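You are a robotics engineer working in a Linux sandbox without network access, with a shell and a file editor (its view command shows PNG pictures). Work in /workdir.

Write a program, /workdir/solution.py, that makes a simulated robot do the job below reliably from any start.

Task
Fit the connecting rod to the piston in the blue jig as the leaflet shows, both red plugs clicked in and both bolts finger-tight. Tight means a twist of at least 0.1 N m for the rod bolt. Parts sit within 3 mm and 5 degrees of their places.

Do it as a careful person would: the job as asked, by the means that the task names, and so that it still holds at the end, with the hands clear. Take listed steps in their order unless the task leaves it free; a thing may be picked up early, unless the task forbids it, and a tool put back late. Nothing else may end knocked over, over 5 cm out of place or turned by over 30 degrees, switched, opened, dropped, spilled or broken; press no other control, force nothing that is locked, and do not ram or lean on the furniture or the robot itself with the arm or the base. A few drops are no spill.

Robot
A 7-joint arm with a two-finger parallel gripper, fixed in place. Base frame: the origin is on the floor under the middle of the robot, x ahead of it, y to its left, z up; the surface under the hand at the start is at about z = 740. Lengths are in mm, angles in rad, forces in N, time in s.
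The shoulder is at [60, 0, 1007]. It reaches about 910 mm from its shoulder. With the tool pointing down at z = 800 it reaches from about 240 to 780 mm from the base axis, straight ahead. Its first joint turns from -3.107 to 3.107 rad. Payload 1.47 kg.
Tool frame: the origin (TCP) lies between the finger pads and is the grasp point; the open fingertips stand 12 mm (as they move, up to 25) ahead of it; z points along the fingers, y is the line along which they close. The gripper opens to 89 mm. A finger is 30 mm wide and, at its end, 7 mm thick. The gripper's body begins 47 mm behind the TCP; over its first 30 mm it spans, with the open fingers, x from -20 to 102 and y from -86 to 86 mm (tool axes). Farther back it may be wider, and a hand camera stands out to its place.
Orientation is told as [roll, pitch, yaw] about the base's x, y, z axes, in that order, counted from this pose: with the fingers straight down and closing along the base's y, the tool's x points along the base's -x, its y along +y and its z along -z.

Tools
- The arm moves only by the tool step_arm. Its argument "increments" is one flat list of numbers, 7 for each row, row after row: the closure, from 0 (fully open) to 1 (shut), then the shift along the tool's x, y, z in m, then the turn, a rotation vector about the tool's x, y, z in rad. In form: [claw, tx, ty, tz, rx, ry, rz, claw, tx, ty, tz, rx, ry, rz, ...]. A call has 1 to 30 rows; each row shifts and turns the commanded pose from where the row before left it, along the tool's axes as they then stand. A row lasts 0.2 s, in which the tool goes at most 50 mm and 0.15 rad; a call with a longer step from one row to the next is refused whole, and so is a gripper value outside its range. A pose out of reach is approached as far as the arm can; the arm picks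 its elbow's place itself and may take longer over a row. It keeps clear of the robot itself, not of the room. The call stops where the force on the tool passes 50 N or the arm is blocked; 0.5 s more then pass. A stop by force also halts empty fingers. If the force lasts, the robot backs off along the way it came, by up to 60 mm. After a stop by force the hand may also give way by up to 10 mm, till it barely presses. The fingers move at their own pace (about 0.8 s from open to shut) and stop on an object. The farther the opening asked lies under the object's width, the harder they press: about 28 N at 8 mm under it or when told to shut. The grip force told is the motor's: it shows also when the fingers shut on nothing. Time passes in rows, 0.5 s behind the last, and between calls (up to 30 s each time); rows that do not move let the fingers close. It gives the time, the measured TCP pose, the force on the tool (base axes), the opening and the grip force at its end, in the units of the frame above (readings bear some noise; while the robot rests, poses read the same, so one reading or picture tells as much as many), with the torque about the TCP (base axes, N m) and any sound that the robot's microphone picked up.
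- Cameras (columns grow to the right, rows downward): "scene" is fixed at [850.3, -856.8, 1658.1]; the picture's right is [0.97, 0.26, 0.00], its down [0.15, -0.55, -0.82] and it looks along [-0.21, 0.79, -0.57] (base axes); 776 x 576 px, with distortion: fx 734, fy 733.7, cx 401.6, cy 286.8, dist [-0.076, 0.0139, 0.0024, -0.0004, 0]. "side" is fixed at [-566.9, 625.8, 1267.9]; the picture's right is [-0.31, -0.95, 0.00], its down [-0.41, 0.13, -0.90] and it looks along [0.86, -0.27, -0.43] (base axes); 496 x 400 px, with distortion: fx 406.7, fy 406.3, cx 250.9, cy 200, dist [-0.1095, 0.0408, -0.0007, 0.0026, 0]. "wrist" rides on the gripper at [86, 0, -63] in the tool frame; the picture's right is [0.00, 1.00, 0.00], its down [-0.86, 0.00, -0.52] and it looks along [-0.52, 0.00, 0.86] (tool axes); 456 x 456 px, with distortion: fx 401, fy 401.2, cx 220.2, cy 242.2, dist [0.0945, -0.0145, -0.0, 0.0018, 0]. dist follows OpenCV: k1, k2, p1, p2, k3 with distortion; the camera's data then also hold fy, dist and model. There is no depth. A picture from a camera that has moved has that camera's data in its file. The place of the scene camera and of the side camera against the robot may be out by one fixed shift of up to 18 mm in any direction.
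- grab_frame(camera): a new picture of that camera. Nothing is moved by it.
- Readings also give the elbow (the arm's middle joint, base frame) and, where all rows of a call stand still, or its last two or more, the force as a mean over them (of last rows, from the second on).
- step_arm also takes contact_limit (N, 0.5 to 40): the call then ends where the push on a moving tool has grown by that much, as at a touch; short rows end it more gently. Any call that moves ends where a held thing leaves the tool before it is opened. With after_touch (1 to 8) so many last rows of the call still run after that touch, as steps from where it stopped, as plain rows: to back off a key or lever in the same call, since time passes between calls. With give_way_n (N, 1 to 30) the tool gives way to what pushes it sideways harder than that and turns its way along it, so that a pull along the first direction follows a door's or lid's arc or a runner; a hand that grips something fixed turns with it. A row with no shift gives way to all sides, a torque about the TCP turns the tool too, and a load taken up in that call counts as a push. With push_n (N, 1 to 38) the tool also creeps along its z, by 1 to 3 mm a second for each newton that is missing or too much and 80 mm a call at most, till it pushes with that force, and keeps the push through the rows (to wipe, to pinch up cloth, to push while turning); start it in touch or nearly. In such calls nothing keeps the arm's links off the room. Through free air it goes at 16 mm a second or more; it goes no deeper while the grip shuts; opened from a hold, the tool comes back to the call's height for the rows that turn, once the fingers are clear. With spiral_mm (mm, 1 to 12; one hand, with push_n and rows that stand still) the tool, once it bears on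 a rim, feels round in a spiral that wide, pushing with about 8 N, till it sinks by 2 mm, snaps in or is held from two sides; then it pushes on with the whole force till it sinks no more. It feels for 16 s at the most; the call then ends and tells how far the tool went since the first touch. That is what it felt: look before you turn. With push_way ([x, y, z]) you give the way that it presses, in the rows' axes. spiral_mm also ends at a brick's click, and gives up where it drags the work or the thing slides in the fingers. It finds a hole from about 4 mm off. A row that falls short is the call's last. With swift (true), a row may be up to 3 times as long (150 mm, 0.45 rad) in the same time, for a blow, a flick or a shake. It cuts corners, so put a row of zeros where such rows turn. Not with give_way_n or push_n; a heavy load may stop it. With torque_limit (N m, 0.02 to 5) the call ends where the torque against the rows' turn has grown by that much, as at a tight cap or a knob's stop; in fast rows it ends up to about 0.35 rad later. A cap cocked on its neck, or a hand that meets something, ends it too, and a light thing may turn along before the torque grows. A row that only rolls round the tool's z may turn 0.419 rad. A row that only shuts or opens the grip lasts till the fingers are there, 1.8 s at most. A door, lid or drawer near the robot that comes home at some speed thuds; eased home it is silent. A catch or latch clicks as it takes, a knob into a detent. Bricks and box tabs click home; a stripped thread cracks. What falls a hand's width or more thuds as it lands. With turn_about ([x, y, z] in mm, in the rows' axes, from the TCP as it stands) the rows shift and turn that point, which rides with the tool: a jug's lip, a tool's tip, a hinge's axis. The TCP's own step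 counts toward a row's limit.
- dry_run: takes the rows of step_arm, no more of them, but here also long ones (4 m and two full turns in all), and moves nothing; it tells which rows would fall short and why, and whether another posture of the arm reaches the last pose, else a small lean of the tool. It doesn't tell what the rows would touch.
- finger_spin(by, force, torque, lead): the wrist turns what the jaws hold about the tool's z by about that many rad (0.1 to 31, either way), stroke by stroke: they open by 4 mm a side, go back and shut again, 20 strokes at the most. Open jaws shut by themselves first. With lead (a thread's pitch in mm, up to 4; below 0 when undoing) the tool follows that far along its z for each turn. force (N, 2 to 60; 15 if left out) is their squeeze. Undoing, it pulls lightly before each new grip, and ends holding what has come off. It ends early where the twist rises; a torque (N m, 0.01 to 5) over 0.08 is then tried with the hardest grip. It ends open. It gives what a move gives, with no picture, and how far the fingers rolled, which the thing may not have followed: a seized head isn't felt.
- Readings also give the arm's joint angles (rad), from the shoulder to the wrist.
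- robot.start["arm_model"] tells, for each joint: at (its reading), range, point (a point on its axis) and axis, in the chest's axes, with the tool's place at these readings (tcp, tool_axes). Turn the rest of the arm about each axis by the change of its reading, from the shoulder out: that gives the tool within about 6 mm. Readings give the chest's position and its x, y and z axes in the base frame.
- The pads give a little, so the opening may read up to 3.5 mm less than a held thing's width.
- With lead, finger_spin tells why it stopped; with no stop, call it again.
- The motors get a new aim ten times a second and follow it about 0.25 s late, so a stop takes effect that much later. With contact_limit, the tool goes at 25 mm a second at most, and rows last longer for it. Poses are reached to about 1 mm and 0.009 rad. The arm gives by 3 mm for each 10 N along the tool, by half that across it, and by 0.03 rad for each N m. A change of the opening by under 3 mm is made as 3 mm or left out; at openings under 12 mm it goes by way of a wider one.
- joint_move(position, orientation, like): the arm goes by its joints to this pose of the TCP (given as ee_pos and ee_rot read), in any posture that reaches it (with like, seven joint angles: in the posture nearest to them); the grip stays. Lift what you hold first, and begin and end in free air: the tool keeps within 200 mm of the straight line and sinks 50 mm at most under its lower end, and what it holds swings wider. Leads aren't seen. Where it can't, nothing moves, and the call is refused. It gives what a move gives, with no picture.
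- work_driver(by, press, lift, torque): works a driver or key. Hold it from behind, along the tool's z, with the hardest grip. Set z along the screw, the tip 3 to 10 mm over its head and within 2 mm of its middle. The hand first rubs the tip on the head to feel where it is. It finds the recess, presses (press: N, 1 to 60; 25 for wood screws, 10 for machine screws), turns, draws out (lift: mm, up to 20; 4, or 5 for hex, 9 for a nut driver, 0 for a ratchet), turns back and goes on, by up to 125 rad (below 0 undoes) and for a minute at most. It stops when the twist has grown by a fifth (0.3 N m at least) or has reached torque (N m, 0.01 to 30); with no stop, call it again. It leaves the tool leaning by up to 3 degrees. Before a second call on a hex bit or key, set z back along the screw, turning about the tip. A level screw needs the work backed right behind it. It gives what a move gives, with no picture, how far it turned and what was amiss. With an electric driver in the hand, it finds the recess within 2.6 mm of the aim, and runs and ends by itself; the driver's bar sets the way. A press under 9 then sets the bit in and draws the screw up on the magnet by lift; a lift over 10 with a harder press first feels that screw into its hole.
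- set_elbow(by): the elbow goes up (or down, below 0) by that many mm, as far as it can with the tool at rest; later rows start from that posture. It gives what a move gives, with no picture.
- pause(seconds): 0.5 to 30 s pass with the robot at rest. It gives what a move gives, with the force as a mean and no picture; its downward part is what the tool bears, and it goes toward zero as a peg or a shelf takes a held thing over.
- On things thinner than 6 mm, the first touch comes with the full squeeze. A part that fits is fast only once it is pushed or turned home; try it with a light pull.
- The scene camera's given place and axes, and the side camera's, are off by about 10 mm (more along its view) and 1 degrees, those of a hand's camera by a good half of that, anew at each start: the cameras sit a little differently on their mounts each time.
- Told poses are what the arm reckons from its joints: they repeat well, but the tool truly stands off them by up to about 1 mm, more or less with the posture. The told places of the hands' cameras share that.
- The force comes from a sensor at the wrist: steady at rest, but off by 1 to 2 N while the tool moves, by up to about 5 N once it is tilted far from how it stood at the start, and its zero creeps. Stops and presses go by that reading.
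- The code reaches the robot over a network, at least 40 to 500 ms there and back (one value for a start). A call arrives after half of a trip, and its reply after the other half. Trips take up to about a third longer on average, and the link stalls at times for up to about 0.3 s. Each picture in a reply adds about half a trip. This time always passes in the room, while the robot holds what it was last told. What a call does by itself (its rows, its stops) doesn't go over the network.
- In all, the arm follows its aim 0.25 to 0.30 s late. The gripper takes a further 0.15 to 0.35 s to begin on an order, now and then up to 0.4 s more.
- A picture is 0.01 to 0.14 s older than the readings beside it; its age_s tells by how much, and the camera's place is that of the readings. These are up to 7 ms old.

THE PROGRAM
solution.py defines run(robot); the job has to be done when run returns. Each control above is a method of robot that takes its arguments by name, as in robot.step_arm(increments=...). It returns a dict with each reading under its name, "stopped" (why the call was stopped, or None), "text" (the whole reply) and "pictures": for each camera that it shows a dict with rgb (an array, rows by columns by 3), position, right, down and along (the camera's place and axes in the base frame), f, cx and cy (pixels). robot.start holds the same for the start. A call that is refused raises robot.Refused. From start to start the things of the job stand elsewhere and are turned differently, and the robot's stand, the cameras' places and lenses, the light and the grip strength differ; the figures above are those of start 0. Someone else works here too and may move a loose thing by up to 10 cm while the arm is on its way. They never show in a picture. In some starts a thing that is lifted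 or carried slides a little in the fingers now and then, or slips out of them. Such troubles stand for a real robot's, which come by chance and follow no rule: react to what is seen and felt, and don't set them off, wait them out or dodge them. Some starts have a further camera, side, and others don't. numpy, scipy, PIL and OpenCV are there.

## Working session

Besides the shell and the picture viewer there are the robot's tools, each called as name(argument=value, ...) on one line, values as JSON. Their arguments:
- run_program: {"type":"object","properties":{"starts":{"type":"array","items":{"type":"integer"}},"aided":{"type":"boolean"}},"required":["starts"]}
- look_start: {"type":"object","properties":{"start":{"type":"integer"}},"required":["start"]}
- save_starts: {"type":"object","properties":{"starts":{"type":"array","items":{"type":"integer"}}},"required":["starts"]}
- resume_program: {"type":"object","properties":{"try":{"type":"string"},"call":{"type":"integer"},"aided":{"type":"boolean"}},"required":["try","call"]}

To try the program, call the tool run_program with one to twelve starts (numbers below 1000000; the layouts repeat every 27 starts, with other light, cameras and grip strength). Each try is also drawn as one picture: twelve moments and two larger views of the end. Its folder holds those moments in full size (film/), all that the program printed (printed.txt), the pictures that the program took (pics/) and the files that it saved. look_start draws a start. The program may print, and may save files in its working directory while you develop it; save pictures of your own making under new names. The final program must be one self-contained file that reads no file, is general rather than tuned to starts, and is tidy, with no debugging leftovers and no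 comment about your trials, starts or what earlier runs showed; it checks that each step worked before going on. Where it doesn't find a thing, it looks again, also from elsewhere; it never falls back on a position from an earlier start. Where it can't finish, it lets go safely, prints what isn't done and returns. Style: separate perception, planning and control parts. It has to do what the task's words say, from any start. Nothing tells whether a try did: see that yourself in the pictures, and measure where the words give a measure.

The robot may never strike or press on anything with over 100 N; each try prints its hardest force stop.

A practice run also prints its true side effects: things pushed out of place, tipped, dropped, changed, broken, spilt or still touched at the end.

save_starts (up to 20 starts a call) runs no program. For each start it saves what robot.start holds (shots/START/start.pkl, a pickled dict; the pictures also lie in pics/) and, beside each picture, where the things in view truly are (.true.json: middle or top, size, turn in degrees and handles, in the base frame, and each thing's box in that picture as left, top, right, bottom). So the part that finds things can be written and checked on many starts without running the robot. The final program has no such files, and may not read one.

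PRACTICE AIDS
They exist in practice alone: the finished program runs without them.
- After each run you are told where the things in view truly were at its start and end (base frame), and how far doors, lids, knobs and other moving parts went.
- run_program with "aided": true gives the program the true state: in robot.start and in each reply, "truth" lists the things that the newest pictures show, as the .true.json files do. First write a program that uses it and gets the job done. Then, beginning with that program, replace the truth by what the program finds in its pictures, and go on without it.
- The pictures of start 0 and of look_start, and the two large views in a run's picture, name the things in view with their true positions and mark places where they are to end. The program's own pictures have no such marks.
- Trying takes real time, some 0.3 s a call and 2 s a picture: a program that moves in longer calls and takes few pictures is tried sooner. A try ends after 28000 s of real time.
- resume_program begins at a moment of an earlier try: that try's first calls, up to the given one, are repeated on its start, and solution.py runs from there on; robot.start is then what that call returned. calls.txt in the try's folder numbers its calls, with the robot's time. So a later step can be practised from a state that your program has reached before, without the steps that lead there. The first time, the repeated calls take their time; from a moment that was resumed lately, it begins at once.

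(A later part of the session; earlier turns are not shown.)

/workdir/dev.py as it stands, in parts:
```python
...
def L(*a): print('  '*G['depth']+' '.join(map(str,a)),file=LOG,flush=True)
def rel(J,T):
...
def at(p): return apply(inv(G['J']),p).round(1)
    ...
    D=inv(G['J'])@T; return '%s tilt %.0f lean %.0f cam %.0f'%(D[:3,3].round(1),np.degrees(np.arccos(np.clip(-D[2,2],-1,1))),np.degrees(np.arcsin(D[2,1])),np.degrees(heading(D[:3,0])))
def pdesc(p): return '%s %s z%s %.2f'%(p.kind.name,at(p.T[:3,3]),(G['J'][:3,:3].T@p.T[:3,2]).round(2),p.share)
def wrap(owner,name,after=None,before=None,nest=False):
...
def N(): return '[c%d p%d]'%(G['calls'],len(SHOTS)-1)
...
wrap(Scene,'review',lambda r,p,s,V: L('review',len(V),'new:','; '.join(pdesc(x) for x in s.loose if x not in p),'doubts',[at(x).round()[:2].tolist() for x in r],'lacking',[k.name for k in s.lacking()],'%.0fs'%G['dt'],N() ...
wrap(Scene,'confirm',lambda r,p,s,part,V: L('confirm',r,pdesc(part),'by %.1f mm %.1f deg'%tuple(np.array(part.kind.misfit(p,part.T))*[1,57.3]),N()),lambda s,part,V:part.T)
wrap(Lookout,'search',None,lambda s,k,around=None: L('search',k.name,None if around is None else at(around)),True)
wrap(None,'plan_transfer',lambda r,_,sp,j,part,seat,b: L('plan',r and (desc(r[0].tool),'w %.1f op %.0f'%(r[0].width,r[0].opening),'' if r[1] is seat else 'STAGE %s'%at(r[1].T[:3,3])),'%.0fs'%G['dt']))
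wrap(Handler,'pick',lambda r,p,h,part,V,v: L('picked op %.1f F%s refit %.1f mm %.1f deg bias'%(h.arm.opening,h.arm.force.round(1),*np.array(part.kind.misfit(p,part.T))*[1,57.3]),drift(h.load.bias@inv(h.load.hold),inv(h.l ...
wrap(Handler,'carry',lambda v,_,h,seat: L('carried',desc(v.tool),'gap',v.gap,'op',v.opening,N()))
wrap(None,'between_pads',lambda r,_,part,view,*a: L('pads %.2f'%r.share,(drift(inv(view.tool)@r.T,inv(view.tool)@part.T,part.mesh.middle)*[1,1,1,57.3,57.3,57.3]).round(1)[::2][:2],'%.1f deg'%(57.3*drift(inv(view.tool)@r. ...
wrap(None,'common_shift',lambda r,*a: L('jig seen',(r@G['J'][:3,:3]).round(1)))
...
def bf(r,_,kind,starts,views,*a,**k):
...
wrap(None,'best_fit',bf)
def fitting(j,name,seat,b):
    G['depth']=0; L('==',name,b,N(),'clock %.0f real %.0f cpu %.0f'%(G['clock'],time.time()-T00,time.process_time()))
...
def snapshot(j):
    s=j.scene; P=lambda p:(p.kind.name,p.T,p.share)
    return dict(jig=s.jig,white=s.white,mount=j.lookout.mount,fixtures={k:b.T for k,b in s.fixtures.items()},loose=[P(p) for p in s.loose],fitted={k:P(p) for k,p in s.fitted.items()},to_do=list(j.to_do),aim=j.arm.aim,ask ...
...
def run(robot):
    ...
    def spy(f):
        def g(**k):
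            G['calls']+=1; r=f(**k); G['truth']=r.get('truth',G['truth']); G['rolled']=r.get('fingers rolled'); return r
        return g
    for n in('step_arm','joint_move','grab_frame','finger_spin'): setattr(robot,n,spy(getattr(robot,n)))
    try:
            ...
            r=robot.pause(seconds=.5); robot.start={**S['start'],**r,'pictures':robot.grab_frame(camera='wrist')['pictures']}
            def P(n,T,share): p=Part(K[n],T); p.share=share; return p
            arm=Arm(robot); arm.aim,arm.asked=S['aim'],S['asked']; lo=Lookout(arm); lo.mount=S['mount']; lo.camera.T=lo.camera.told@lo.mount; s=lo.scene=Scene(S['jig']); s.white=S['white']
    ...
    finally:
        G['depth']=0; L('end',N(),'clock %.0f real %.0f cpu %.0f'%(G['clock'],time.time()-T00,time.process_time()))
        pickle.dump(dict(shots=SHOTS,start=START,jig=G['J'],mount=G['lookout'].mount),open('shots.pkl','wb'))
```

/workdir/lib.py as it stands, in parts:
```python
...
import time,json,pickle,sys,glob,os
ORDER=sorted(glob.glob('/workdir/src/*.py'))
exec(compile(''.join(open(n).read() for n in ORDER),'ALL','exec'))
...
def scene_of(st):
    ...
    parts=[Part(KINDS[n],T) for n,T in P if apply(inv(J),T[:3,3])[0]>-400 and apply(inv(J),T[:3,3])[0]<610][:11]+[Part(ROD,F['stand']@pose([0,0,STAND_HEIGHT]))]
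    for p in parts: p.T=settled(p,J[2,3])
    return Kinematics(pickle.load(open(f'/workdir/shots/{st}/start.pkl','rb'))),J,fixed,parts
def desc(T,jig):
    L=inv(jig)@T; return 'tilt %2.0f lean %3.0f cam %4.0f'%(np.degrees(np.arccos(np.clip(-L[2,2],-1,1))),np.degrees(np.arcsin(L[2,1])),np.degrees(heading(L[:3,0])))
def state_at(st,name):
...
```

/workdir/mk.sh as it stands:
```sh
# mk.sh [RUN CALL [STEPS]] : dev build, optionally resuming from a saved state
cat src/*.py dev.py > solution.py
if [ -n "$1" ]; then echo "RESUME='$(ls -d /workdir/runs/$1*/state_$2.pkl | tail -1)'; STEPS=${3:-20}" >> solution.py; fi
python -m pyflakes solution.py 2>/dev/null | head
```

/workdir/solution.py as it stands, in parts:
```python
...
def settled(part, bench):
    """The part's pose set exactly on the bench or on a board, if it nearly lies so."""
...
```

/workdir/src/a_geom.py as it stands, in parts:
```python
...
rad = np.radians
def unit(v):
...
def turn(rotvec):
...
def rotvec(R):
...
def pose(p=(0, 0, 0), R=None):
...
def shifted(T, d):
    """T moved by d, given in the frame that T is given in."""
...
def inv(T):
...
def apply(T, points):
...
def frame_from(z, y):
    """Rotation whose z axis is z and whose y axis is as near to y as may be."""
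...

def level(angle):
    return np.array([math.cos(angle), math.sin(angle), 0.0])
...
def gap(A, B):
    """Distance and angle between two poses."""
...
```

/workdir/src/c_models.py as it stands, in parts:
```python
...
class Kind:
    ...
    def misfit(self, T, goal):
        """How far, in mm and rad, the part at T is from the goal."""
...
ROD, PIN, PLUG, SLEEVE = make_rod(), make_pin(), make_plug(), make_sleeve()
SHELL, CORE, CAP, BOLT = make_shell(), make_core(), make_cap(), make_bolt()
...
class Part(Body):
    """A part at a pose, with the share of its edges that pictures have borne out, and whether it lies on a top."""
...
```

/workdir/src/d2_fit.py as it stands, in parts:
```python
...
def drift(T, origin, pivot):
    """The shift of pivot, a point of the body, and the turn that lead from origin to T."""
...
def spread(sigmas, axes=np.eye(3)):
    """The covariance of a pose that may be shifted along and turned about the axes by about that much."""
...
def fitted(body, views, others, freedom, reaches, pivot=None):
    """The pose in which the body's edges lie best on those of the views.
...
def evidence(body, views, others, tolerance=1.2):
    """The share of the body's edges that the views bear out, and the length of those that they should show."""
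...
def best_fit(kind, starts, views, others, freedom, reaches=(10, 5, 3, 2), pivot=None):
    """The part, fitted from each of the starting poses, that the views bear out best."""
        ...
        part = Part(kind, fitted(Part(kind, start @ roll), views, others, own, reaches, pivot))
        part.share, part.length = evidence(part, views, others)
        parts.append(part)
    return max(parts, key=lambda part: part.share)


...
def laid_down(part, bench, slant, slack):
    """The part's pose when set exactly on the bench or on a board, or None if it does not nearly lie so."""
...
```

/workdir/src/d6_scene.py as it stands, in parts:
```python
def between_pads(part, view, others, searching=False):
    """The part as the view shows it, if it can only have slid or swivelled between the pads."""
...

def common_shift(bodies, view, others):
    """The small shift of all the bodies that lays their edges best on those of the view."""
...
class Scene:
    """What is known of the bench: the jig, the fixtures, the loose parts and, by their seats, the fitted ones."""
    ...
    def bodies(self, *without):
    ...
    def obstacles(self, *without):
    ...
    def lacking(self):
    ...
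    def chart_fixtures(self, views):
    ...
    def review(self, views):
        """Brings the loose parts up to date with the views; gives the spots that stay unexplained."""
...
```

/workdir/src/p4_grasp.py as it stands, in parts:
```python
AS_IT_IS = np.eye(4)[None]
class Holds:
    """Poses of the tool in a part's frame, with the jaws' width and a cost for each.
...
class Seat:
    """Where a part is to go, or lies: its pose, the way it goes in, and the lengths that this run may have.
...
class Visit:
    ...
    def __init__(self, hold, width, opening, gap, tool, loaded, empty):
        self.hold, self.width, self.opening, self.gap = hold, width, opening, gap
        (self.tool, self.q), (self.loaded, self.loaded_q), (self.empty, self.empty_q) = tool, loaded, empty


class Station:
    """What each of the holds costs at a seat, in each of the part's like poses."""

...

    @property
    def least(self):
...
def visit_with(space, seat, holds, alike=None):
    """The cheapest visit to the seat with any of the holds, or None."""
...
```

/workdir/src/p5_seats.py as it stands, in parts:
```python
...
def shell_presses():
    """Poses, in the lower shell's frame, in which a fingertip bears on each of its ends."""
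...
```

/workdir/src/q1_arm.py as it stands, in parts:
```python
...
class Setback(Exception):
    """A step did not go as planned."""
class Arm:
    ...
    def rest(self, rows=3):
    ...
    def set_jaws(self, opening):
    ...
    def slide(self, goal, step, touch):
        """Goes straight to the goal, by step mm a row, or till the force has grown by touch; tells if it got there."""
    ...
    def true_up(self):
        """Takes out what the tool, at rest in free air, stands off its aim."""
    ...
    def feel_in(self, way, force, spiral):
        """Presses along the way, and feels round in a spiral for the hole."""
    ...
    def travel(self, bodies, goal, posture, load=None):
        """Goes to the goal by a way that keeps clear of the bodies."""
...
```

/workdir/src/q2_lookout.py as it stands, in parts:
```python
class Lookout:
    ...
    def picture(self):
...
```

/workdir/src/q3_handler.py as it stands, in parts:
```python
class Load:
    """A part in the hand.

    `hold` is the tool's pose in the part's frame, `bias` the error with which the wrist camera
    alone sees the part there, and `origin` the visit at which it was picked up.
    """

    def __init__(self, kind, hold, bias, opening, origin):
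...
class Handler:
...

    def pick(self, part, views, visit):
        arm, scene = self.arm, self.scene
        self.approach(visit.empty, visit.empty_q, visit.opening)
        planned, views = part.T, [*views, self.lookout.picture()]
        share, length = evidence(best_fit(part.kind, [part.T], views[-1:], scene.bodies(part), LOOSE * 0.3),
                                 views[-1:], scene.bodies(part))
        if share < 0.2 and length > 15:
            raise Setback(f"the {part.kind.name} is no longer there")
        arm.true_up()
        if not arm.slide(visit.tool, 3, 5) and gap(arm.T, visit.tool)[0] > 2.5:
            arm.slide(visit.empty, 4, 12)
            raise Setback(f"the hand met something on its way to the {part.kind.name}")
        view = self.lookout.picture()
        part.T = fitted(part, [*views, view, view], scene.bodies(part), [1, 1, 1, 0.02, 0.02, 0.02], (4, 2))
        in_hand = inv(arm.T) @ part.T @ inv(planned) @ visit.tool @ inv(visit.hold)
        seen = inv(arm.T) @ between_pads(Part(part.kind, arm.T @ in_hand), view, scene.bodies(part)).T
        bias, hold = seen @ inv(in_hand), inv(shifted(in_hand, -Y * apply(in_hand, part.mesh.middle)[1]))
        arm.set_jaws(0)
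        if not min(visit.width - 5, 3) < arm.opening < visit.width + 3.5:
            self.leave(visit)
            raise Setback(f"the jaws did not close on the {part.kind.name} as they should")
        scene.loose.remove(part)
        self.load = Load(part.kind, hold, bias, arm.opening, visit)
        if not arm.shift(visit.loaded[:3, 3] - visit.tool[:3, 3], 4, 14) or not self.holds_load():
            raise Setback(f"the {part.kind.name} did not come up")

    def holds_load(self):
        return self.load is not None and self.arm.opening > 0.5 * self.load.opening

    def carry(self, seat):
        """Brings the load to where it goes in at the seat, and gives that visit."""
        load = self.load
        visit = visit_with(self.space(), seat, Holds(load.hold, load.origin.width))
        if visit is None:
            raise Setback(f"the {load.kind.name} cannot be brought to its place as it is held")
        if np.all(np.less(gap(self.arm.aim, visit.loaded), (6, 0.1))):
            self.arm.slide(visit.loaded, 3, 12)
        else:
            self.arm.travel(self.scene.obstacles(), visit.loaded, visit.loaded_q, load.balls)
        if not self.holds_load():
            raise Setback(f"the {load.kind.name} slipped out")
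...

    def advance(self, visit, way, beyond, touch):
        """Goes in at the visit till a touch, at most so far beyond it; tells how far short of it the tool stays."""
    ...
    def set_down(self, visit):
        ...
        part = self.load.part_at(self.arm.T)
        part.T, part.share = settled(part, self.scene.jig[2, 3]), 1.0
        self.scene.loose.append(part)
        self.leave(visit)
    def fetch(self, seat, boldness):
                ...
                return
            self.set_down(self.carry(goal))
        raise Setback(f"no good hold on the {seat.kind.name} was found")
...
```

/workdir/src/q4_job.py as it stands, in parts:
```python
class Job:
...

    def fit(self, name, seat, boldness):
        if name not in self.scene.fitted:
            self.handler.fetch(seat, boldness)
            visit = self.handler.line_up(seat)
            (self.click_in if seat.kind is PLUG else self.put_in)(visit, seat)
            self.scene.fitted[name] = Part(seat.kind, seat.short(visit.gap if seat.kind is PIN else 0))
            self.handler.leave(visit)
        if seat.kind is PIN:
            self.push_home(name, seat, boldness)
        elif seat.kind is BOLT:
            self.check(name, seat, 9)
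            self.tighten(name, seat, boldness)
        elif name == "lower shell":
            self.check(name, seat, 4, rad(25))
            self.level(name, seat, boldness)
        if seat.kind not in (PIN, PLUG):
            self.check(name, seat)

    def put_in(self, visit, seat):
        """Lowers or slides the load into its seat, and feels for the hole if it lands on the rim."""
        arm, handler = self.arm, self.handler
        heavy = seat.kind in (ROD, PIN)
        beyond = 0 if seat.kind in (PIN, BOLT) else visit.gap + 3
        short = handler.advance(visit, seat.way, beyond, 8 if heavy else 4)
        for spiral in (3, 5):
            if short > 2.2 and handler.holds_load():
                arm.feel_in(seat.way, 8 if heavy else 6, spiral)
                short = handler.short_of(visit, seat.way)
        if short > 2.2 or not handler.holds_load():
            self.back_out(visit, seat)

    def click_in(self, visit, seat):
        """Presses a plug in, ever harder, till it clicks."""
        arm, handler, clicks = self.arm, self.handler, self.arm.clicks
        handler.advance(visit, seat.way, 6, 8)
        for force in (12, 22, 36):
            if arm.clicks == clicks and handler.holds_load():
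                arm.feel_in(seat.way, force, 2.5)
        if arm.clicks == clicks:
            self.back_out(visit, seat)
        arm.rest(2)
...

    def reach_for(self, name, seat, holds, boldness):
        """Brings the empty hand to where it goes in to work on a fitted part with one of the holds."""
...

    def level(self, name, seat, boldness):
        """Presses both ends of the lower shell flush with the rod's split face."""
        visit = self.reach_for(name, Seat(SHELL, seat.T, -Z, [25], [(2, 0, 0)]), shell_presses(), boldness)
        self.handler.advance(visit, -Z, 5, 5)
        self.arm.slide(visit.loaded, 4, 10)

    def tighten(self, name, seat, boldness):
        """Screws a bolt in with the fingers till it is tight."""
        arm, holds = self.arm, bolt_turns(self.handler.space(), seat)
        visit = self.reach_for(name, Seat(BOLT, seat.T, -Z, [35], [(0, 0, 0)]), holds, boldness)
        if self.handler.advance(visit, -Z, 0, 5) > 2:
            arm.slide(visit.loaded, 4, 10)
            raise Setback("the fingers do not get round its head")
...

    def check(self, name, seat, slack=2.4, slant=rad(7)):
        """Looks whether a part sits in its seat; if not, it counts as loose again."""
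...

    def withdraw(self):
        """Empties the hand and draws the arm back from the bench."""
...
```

```bash
cd /workdir && cat > ed.py <<'EOF'
def sub(f,a,b,n=1):
    f=f if '/' in f or f.endswith('.py') else [x for x in __import__('glob').glob('/workdir/src/'+f+'_*.py')][0]
    s=open(f).read(); assert a in s,(f,a); open(f,'w').write(s.replace(a,b) if n==0 else s.replace(a,b,n))
def cut(f,a,b,new):
    """replace from a up to (not including) b; b=None: to the end"""
    f=f if '/' in f or f.endswith('.py') else [x for x in __import__('glob').glob('/workdir/src/'+f+'_*.py')][0]
    s=open(f).read(); i=s.index(a); j=len(s) if b is None else s.index(b,i+1); open(f,'w').write(s[:i]+new+s[j:])
EOF
python - <<'EOF'
from ed import *
sub('d2','''        part.share, part.length = evidence(part, views, others)
        parts.append(part)''','''        part.share, part.length = evidence(part, views, others)
        if kind.lathed:
            part.T = pose(part.T[:3, 3], frame_from(part.T[:3, 2], start[:3, 1]))
        parts.append(part)''')
sub('p4','''        (self.tool, self.q), (self.loaded, self.loaded_q), (self.empty, self.empty_q) = tool, loaded, empty
''','''        (self.tool, self.q), (self.loaded, self.loaded_q), (self.empty, self.empty_q) = tool, loaded, empty

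    def shift(self, by):
        self.tool, self.loaded, self.empty = (shifted(T, by) for T in (self.tool, self.loaded, self.empty))
''')
cut('q3','class Load:','    @property','''class Load:
    """A part in the hand: `hold` is the tool's pose in the part's frame, `origin` the visit that picked it up."""

    def __init__(self, kind, hold, opening, origin):
        self.kind, self.hold, self.opening, self.origin = kind, hold, opening, origin

''')
cut('q3','    def pick(','    def advance(','''    def pick(self, part, views, visit):
        arm, scene, kind, others = self.arm, self.scene, part.kind, self.scene.bodies(part)
        self.approach(visit.empty, visit.empty_q, visit.opening)
        views = [*views, self.lookout.picture()]
        seen = best_fit(kind, [part.T], views[-1:], others, spread([1, 1, 1, 0.02, 0.02, 0.02]), (4, 2))
        if seen.share < 0.2 and seen.length > 15:
            raise Setback(f"the {kind.name} is no longer there")
        arm.true_up()
        if not arm.slide(visit.tool, 3, 5) and gap(arm.T, visit.tool)[0] > 2.5:
            arm.slide(visit.empty, 4, 12)
            raise Setback(f"the hand met something on its way to the {kind.name}")
        views += [self.lookout.picture()] * 2
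        freedom = spread([1, 1, 0.2, 3e-4, 3e-4, 0.03] if part.lying else [1, 1, 1, 0.01, 0.01, 0.01])
        seen = best_fit(kind, [part.T], views, others, freedom, (4, 2))
        hold = clamped(kind, inv(arm.T) @ seen.T @ inv(part.T) @ visit.tool @ inv(visit.hold), visit.hold)
        arm.set_jaws(0)
        if not min(visit.width - 5, 3) < arm.opening < visit.width + 2.2:
            self.leave(visit)
            raise Setback(f"the jaws did not close on the {kind.name} as they should")
        scene.loose.remove(part)
        self.load = Load(kind, hold, arm.opening, visit)
        if not arm.shift(visit.loaded[:3, 3] - visit.tool[:3, 3], 4, 14) or not self.holds_load():
            raise Setback(f"the {kind.name} did not come up")

    def holds_load(self):
        return self.load is not None and self.arm.opening > 0.5 * self.load.opening

    def visit_with_load(self, seat, alike=None):
        seat = copy.copy(seat)
        seat.steepest += rad(8)
        return visit_with(self.space(), seat, Holds(self.load.hold, self.load.origin.width), alike)

    def carry(self, visit):
        """Brings the load to where it goes in at the visit."""
        load = self.load
        if visit is None:
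            raise Setback(f"the {load.kind.name} cannot be brought to its place as it is held")
        load.hold = visit.hold
        if np.all(np.less(gap(self.arm.aim, visit.loaded), (8, 0.12))):
            self.arm.slide(visit.loaded, 3, 12)
        else:
            self.arm.travel(self.scene.obstacles(), visit.loaded, visit.loaded_q, load.balls)
        if not self.holds_load():
            raise Setback(f"the {load.kind.name} slipped out")
        return visit

    def sight_load(self, view):
        """Corrects the hold by what the view shows of the load; tells whether it had slid markedly."""
        load, others = self.load, self.scene.bodies()
        expected = load.part_at(view.tool)
        seen = between_pads(expected, view, others)
        if seen.share < 0.3:
            wider = between_pads(expected, view, others, True)
            seen = wider if wider.share > seen.share + 0.1 else seen
        if seen.share < 0.2:
            return False
        ray, off = unit(expected.middle - view.position), seen.middle - expected.middle
        across = off - ray * (off @ ray)
        slid = np.linalg.norm(across) > 1.2 or abs(off @ ray) > 2.2 or load.kind.misfit(seen.T, expected.T)[1] > rad(2.5)
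        load.hold = inv(seen.T if slid else shifted(expected.T, across)) @ view.tool
        return slid

    def aim_by_sight(self, visit, view):
        """Moves the visit by as much as the view shows the jig to be off, and trues the hand up for it."""
        scene = self.scene
        marks = [scene.jig_body, scene.piston, *(part for part in scene.fitted.values() if part.kind in (ROD, CAP))]
        visit.shift(common_shift(marks, view, scene.bodies() + ([self.load.part_at(view.tool)] if self.load else [])))
        self.arm.true_up()

    def line_up(self, seat):
        """Carries the load to its seat, and gives the visit as corrected by sight."""
        visit = self.carry(self.visit_with_load(seat))
        view = self.lookout.picture()
        if self.sight_load(view):
            anew = self.visit_with_load(seat, AS_IT_IS) or self.visit_with_load(seat)
            if anew or gap(self.load.hold, visit.hold)[1] > rad(5):
                visit, view = self.carry(anew), self.lookout.picture()
        visit.shift(apply(visit.tool @ inv(visit.hold), seat.kind.mesh.middle) - self.load.part_at(visit.tool).middle)
        self.aim_by_sight(visit, view)
        return visit

''')
sub('q3','''        part.T, part.share = settled(part, self.scene.jig[2, 3]), 1.0
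''','''        part.share = 1.0
''')
sub('q3','self.set_down(self.carry(goal))','self.set_down(self.carry(self.visit_with_load(goal)))')
sub('d6','def between_pads','''def clamped(kind, in_hand, hold):
    """The hold once the jaws have shut on a part that stood at in_hand: they centre it and leave it only its swivel."""
    middle = apply(in_hand, kind.mesh.middle) * [1, 0, 1]
    R = turn(Y * rotvec((in_hand @ hold)[:3, :3])[1]) @ hold[:3, :3].T
    return inv(pose(middle - R @ kind.mesh.middle, R))


def between_pads''')

cut('q4','    def fit(','    def reach_for(','''    def fit(self, name, seat, boldness):
        if name not in self.scene.fitted:
            self.handler.fetch(seat, boldness)
            visit = self.insert(seat)
            self.scene.fitted[name] = Part(seat.kind, seat.short(visit.gap if seat.kind is PIN else 0))
            self.handler.leave(visit)
        if seat.kind is PIN:
            self.push_home(name, seat, boldness)
        elif seat.kind is BOLT:
            self.check(name, seat, 9)
            self.tighten(name, seat, boldness)
            self.check(name, seat)
        elif name == "lower shell":
            self.level(name, seat, boldness)
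        elif seat.kind is not PLUG:
            self.check(name, seat, slant=rad(12 if seat.kind is SLEEVE else 7))

    def insert(self, seat):
        """Brings the load into its seat, lining it up anew where it does not go in; gives the visit."""
        arm, handler = self.arm, self.handler
        for _ in range(3):
            visit = handler.line_up(seat)
            if (self.click_in if seat.kind is PLUG else self.put_in)(visit, seat):
                return visit
            if not handler.holds_load():
                raise Setback("it slipped out")
            arm.shift(-seat.way * ((arm.aim[:3, 3] - visit.loaded[:3, 3]) @ seat.way), 3, 25)
        raise Setback("it does not go in")

    def put_in(self, visit, seat):
        """Lowers or slides the load in, feeling for the hole if it lands on the rim; tells whether it went in."""
        arm, handler = self.arm, self.handler
        heavy = seat.kind in (ROD, PIN)
        beyond = 0 if seat.kind in (PIN, BOLT) else visit.gap + 3
        if handler.advance(visit, seat.way, beyond, 8 if heavy else 4) > 1.8 and handler.holds_load():
            arm.feel_in(seat.way, 8 if heavy else 5, 3)
            if handler.holds_load():
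                handler.sight_load(self.lookout.picture())
        if not handler.holds_load():
            return False
        part = handler.load.part_at(arm.T)
        short = (apply(seat.T, part.mesh.middle) - part.middle) @ seat.way
        aside, angle = seat.kind.misfit(part.T, seat.short(short))
        return short < visit.gap + 2.2 and aside < 3 and angle < rad(8)

    def click_in(self, visit, seat):
        """Presses a plug in, ever harder; tells whether it clicked."""
        arm, handler, clicks = self.arm, self.handler, self.arm.clicks
        handler.advance(visit, seat.way, 6, 8)
        for force in (12, 22, 36):
            if arm.clicks == clicks and handler.holds_load():
                arm.feel_in(seat.way, force, 2.5)
        if arm.clicks > clicks:
            arm.rest(2)
            arm.shift(arm.force / 6, 1.5, 20)
        return arm.clicks > clicks

''')
cut('q4','    def level(','    def tighten(','''    def level(self, name, seat, boldness):
        """Presses both ends of the lower shell flush with the rod's split face, unless they are so already."""
        for force in (10, 18, 28):
            if self.check(name, seat, 5, rad(30)) < rad(1.3):
                break
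            visit = self.reach_for(name, Seat(SHELL, seat.T, -Z, [25], [(2, 0, 0)]), shell_presses(), boldness)
            self.handler.advance(visit, -Z, 12, force)
            self.arm.slide(visit.loaded, 4, 30)
        else:
            self.check(name, seat, slant=rad(4.5))

''')
cut('q4','    def check(','    def withdraw(','''    def check(self, name, seat, slack=2.6, slant=rad(7)):
        """Looks whether a part sits in its seat, and tells by what angle it is off; if not, it counts as loose again."""
        scene, part, views = self.scene, self.scene.fitted[name], []
        for slants in ((40, 60), (20, 50)):
            views += self.lookout.close_look(part, 2, slants)
            found = seated(seat, views, scene.bodies(part))
            distance, angle = seat.kind.misfit(found.T, seat.T)
            if found.share > 0.22 and distance < slack and angle < slant:
                part.T = found.T if distance > 2.6 else seat.T
                return angle
        del scene.fitted[name]
        if found.share > 0.3:
            scene.loose.append(found)
            raise Setback(f"it sits {distance:.1f} mm and {math.degrees(angle):.0f} degrees off")
        self.lookout.search(seat.kind, part.middle)
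        raise Setback("it is not in its place")

''')
sub('d6','def common_shift','''def seated(seat, views, others):
    """The part in or over its seat as the views show it; in doubt, it is taken to be in."""
    within = best_fit(seat.kind, [seat.T], views, others, spread([0.4, 0.4, 0.4, 0.01, 0.01, 0.01]), (4, 2, 2))
    anyhow = best_fit(seat.kind, [seat.short(rise) for rise in (0, 3, 6, 10)], views, others, spread([2, 2, 3, 0.1, 0.1, 0.1]))
    return within if within.share > 0.92 * anyhow.share else anyhow


def common_shift''')
# dev layer
sub('dev.py',"""L('picked op %.1f F%s refit %.1f mm %.1f deg bias'%(h.arm.opening,h.arm.force.round(1),*np.array(part.kind.misfit(p,part.T))*[1,57.3]),drift(h.load.bias@inv(h.load.hold),inv(h.load.hold),part.mesh.middle).round(2),N())""","""L('picked op %.1f refit %.1f mm %.1f deg'%(h.arm.opening,*np.array(part.kind.misfit(inv(v.hold),inv(h.load.hold)))*[1,57.3]),N())""")
cut('dev.py','def bf(','def fitting','''wrap(None,'seated',lambda r,_,seat,*a: L('check %.2f'%r.share,rel(pose(seat.T[:3,3],G['J'][:3,:3]),pose(r.T[:3,3],r.T[:3,:3]@seat.T[:3,:3].T@G['J'][:3,:3])),TR(seat.kind,r.middle),N()))
NAMES={ROD:'connecting rod',CAP:'rod bearing cap',PIN:'gudgeon pin',SHELL:'bearing shell',CORE:'yellow transit core',SLEEVE:'dowel sleeve',PLUG:'red pin plug',BOLT:'rod bolt'}
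def TR(kind,p):
    c=[t for t in G.get('truth') or [] if t['name']==NAMES[kind]]
    if not c: return ''
    t=min(c,key=lambda t:np.linalg.norm(t['centre']-p)); return 'true %s tilt %s'%(((t['centre']-p)@G['J'][:3,:3]).round(0),t.get('tilt'))
def FINAL():
    s=G['lookout'].scene
    if s and G.get('seen'): L('FINAL',*['%s %s/%s;'%(n,((t['centre']-p.middle)@G['J'][:3,:3]).round(0).astype(int),t.get('tilt')) for n,p in s.fitted.items() for t in sorted([t for t in G['seen'].get(NAMES[p.kind],[])],key=lambda t:np.linalg.norm(t['centre']-p.middle))[:1] if p.kind in(SHELL,CORE,PIN)])
''')
sub('dev.py',"G['rolled']=r.get('fingers rolled'); return r","""G['rolled']=r.get('fingers rolled')
            for n in {t['name'] for t in r.get('truth') or []}: G.setdefault('seen',{})[n]=[t for t in r['truth'] if t['name']==n]
            return r""")
sub('dev.py',"G['depth']=0; L('end'","G['depth']=0; FINAL(); L('end'")
sub('dev.py',"P=lambda p:(p.kind.name,p.T,p.share)","P=lambda p:(p.kind.name,p.T,p.share,p.lying)")
sub('dev.py',"def P(n,T,share): p=Part(K[n],T); p.share=share; return p","def P(n,*a): return Part(K[n],*a)")
sub('dev.py',"'%s %s z%s %.2f'%(p.kind.name,at(p.T[:3,3]),(G['J'][:3,:3].T@p.T[:3,2]).round(2),p.share)","'%s %s %s %.2f'%(p.kind.name,at(p.T[:3,3]),'lying' if p.lying else 'z%s'%(G['J'][:3,:3].T@p.T[:3,2]).round(2),p.share)")
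sub('dev.py',"""'by %.1f mm %.1f deg'%tuple(np.array(part.kind.misfit(p,part.T))*[1,57.3]),N())""","""'by %.1f mm %.1f deg'%tuple(np.array(part.kind.misfit(p,part.T))*[1,57.3]),N())""")
sub('dev.py',"""'p%d'%view.n))""","""TR(part.kind,r.middle),'p%d'%view.n))""")
sub('lib.py',"    for p in parts: p.T=settled(p,J[2,3])\n","""    for p in parts:
        T=laid_down(p,J[2,3],rad(25),3.5)
        if T is not None: p.T,p.lying=T,True
""")
EOF
cat > t16.py <<'EOF'
# offline detection on survey pictures
exec(open('/workdir/lib.py').read())
NAMES={ROD:'connecting rod',CAP:'rod bearing cap',PIN:'gudgeon pin',SHELL:'bearing shell',CORE:'yellow transit core',SLEEVE:'dowel sleeve',PLUG:'red pin plug',BOLT:'rod bolt'}
for r in sys.argv[1:]:
    d,V=load(r); V=V[:25]; J=d['jig']; t=time.time(); st=int(r.split('start')[1])%27; S=Scene(J); S.chart_fixtures(V)
    th=d.get('truth') or (json.load(open(f'shots/{st}/pics/000_scene.true.json'))['things'] if st not in(2,7,10,12,16,17,21) else [])
    if len(S.fixtures)<4: print(r,'FIXTURES',list(S.fixtures))
    doubts=S.review(V); out=[]; P=[p for p in S.loose if p.kind is not ROD]
    for p in P:
        e=[np.linalg.norm(p.middle-t['centre']) for t in th if t['name']==NAMES[p.kind]]
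        out.append('%s %.2f%s%s'%(p.kind.name,p.share,'' if p.lying or p.kind is PLUG else ' ODD','' if not e or min(e)<2.5 else ' ERR%.0f'%min(e)))
    print(r,'%.0fs'%(time.time()-t),'LACK %s'%[k.name for k in S.lacking()] if S.lacking() else '',len(P),' '.join(o for o,p in zip(out,P) if 'ERR' in o or 'ODD' in o or p.share<.38),flush=True)
    pickle.dump((J,{n:b.T for n,b in S.fixtures.items()},[(p.kind.name,p.T) for p in P]),open(f'v/scene_{st}.pkl','wb'))
EOF
sh mk.sh; ls -d runs/029* runs/030* runs/031* | tr '\n' ' '; mkdir -p v/scenes_old; cp v/scene_*.pkl v/scenes_old/
export OMP_NUM_THREADS=1 OPENBLAS_NUM_THREADS=1; R=$(ls -d runs/029* runs/030* runs/031* | sed 's#runs/##'); set -- $R; n=$#; (python t16.py $(echo $R | cut -d' ' -f1-14) > v/d1.txt 2>&1 &) ; timeout 560 python t16.py $(echo $R | cut -d' ' -f15-) > v/d2.txt 2>&1; sleep 15; cat v/d1.txt v/d2.txt
```

```text
runs/029_start0 runs/029_start15 runs/029_start19 runs/029_start9 runs/030_start28 runs/030_start29 runs/030_start30 runs/030_start31 runs/030_start32 runs/030_start33 runs/030_start34 runs/030_start35 runs/030_start37 runs/030_start38 runs/030_start39 runs/030_start40 runs/031_start41 runs/031_start43 runs/031_start44 runs/031_start45 runs/031_start47 runs/031_start48 runs/031_start49 runs/031_start50 runs/031_start51 runs/031_start52 runs/031_start53 029_start0 53s LACK ['sleeve'] 10 bolt 0.57 ODD bolt 0.36
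029_start15 36s  11 bolt 0.51 ODD sleeve 0.36 ERR79 sleeve 0.35 bolt 0.36
029_start19 48s  11 bolt 0.55 ODD
029_start9 37s  11 core 0.50 ODD
030_start28 44s  11 bolt 0.35
030_start29 41s  11 bolt 0.56 ODD
030_start30 38s  11 bolt 0.57 ODD bolt 0.45 ODD sleeve 0.35
030_start31 40s  11 
030_start32 36s  11 
030_start33 38s  11 plug 0.30 ERR3
030_start34 37s  11 plug 0.37 bolt 0.45 ODD sleeve 0.37 sleeve 0.36
030_start35 37s  11 
030_start37 38s  11 
030_start38 38s  11 plug 0.28 ERR3 core 0.58 ERR3 cap 0.50 ERR3 bolt 0.54 ODD
030_start39 42s  11 bolt 0.38
030_start40 33s  11 bolt 0.58 ODD
031_start41 33s  11 bolt 0.54 ODD
031_start43 37s  11 core 0.62 ODD sleeve 0.36
031_start44 60s LACK ['bolt'] 10 
031_start45 59s LACK ['sleeve'] 10 plug 0.34 bolt 0.46 ODD shell 0.44 ODD sleeve 0.34
031_start47 35s  11 sleeve 0.38
031_start48 40s  11 
031_start49 60s LACK ['sleeve'] 10 
031_start50 42s  11 
031_start51 30s  11 
031_start52 45s  11 plug 0.35
031_start53 38s  11 
```

```bash
cd /workdir && ls && wc -l src/*.py dev.py lib.py
```

```text
D4.npy
dev.py
devlib.py
e1.py
e10.py
e11.py
e12.py
e13.py
e14.py
e15.py
e16.py
e17.py
e2.py
e3.py
e4.py
e5.py
e6.py
e7.py
e8.py
e9.py
ed.py
f1.py
f2.py
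f3.py
f4.py
f5.py
fd.py
fitdims.py
harness.py
jig1.pkl
jig4.pkl
lib.py
lib0.py
log.txt
m1.py
m10.py
m2.py
m3.py
m4.py
m5.py
m6.py
m7.py
m8.py
m9.py
meas.py
mk.sh
mont.py
old
pics
pics.py
runs
shots
show.py
solution.py
src
start0
t0.py
t1.py
t10.py
t11.py
t12.py
t13.py
t14.py
t15.py
t16.py
t17.py
t18.py
t19.py
t2.py
t20.py
t21.py
t3.py
t4.py
t5.py
t6.py
t7.py
t8.py
t9.py
t_kin.py
truthlib.py
v
   120 src/a_geom.py
   163 src/b_mesh.py
   237 src/c_models.py
   170 src/d1_view.py
   112 src/d2_fit.py
    50 src/d3_jig.py
   146 src/d4_fixtures.py
    85 src/d5_parts.py
    86 src/d6_scene.py
    90 src/p1_kin.py
   121 src/p2_room.py
   130 src/p3_route.py
   167 src/p4_grasp.py
   107 src/p4b_rough.py
    74 src/p4c_transfer.py
    52 src/p5_seats.py
    48 src/p6_look.py
   120 src/q1_arm.py
   101 src/q2_lookout.py
   176 src/q3_handler.py
   167 src/q4_job.py
   105 dev.py
    51 lib.py
  2678 total
```

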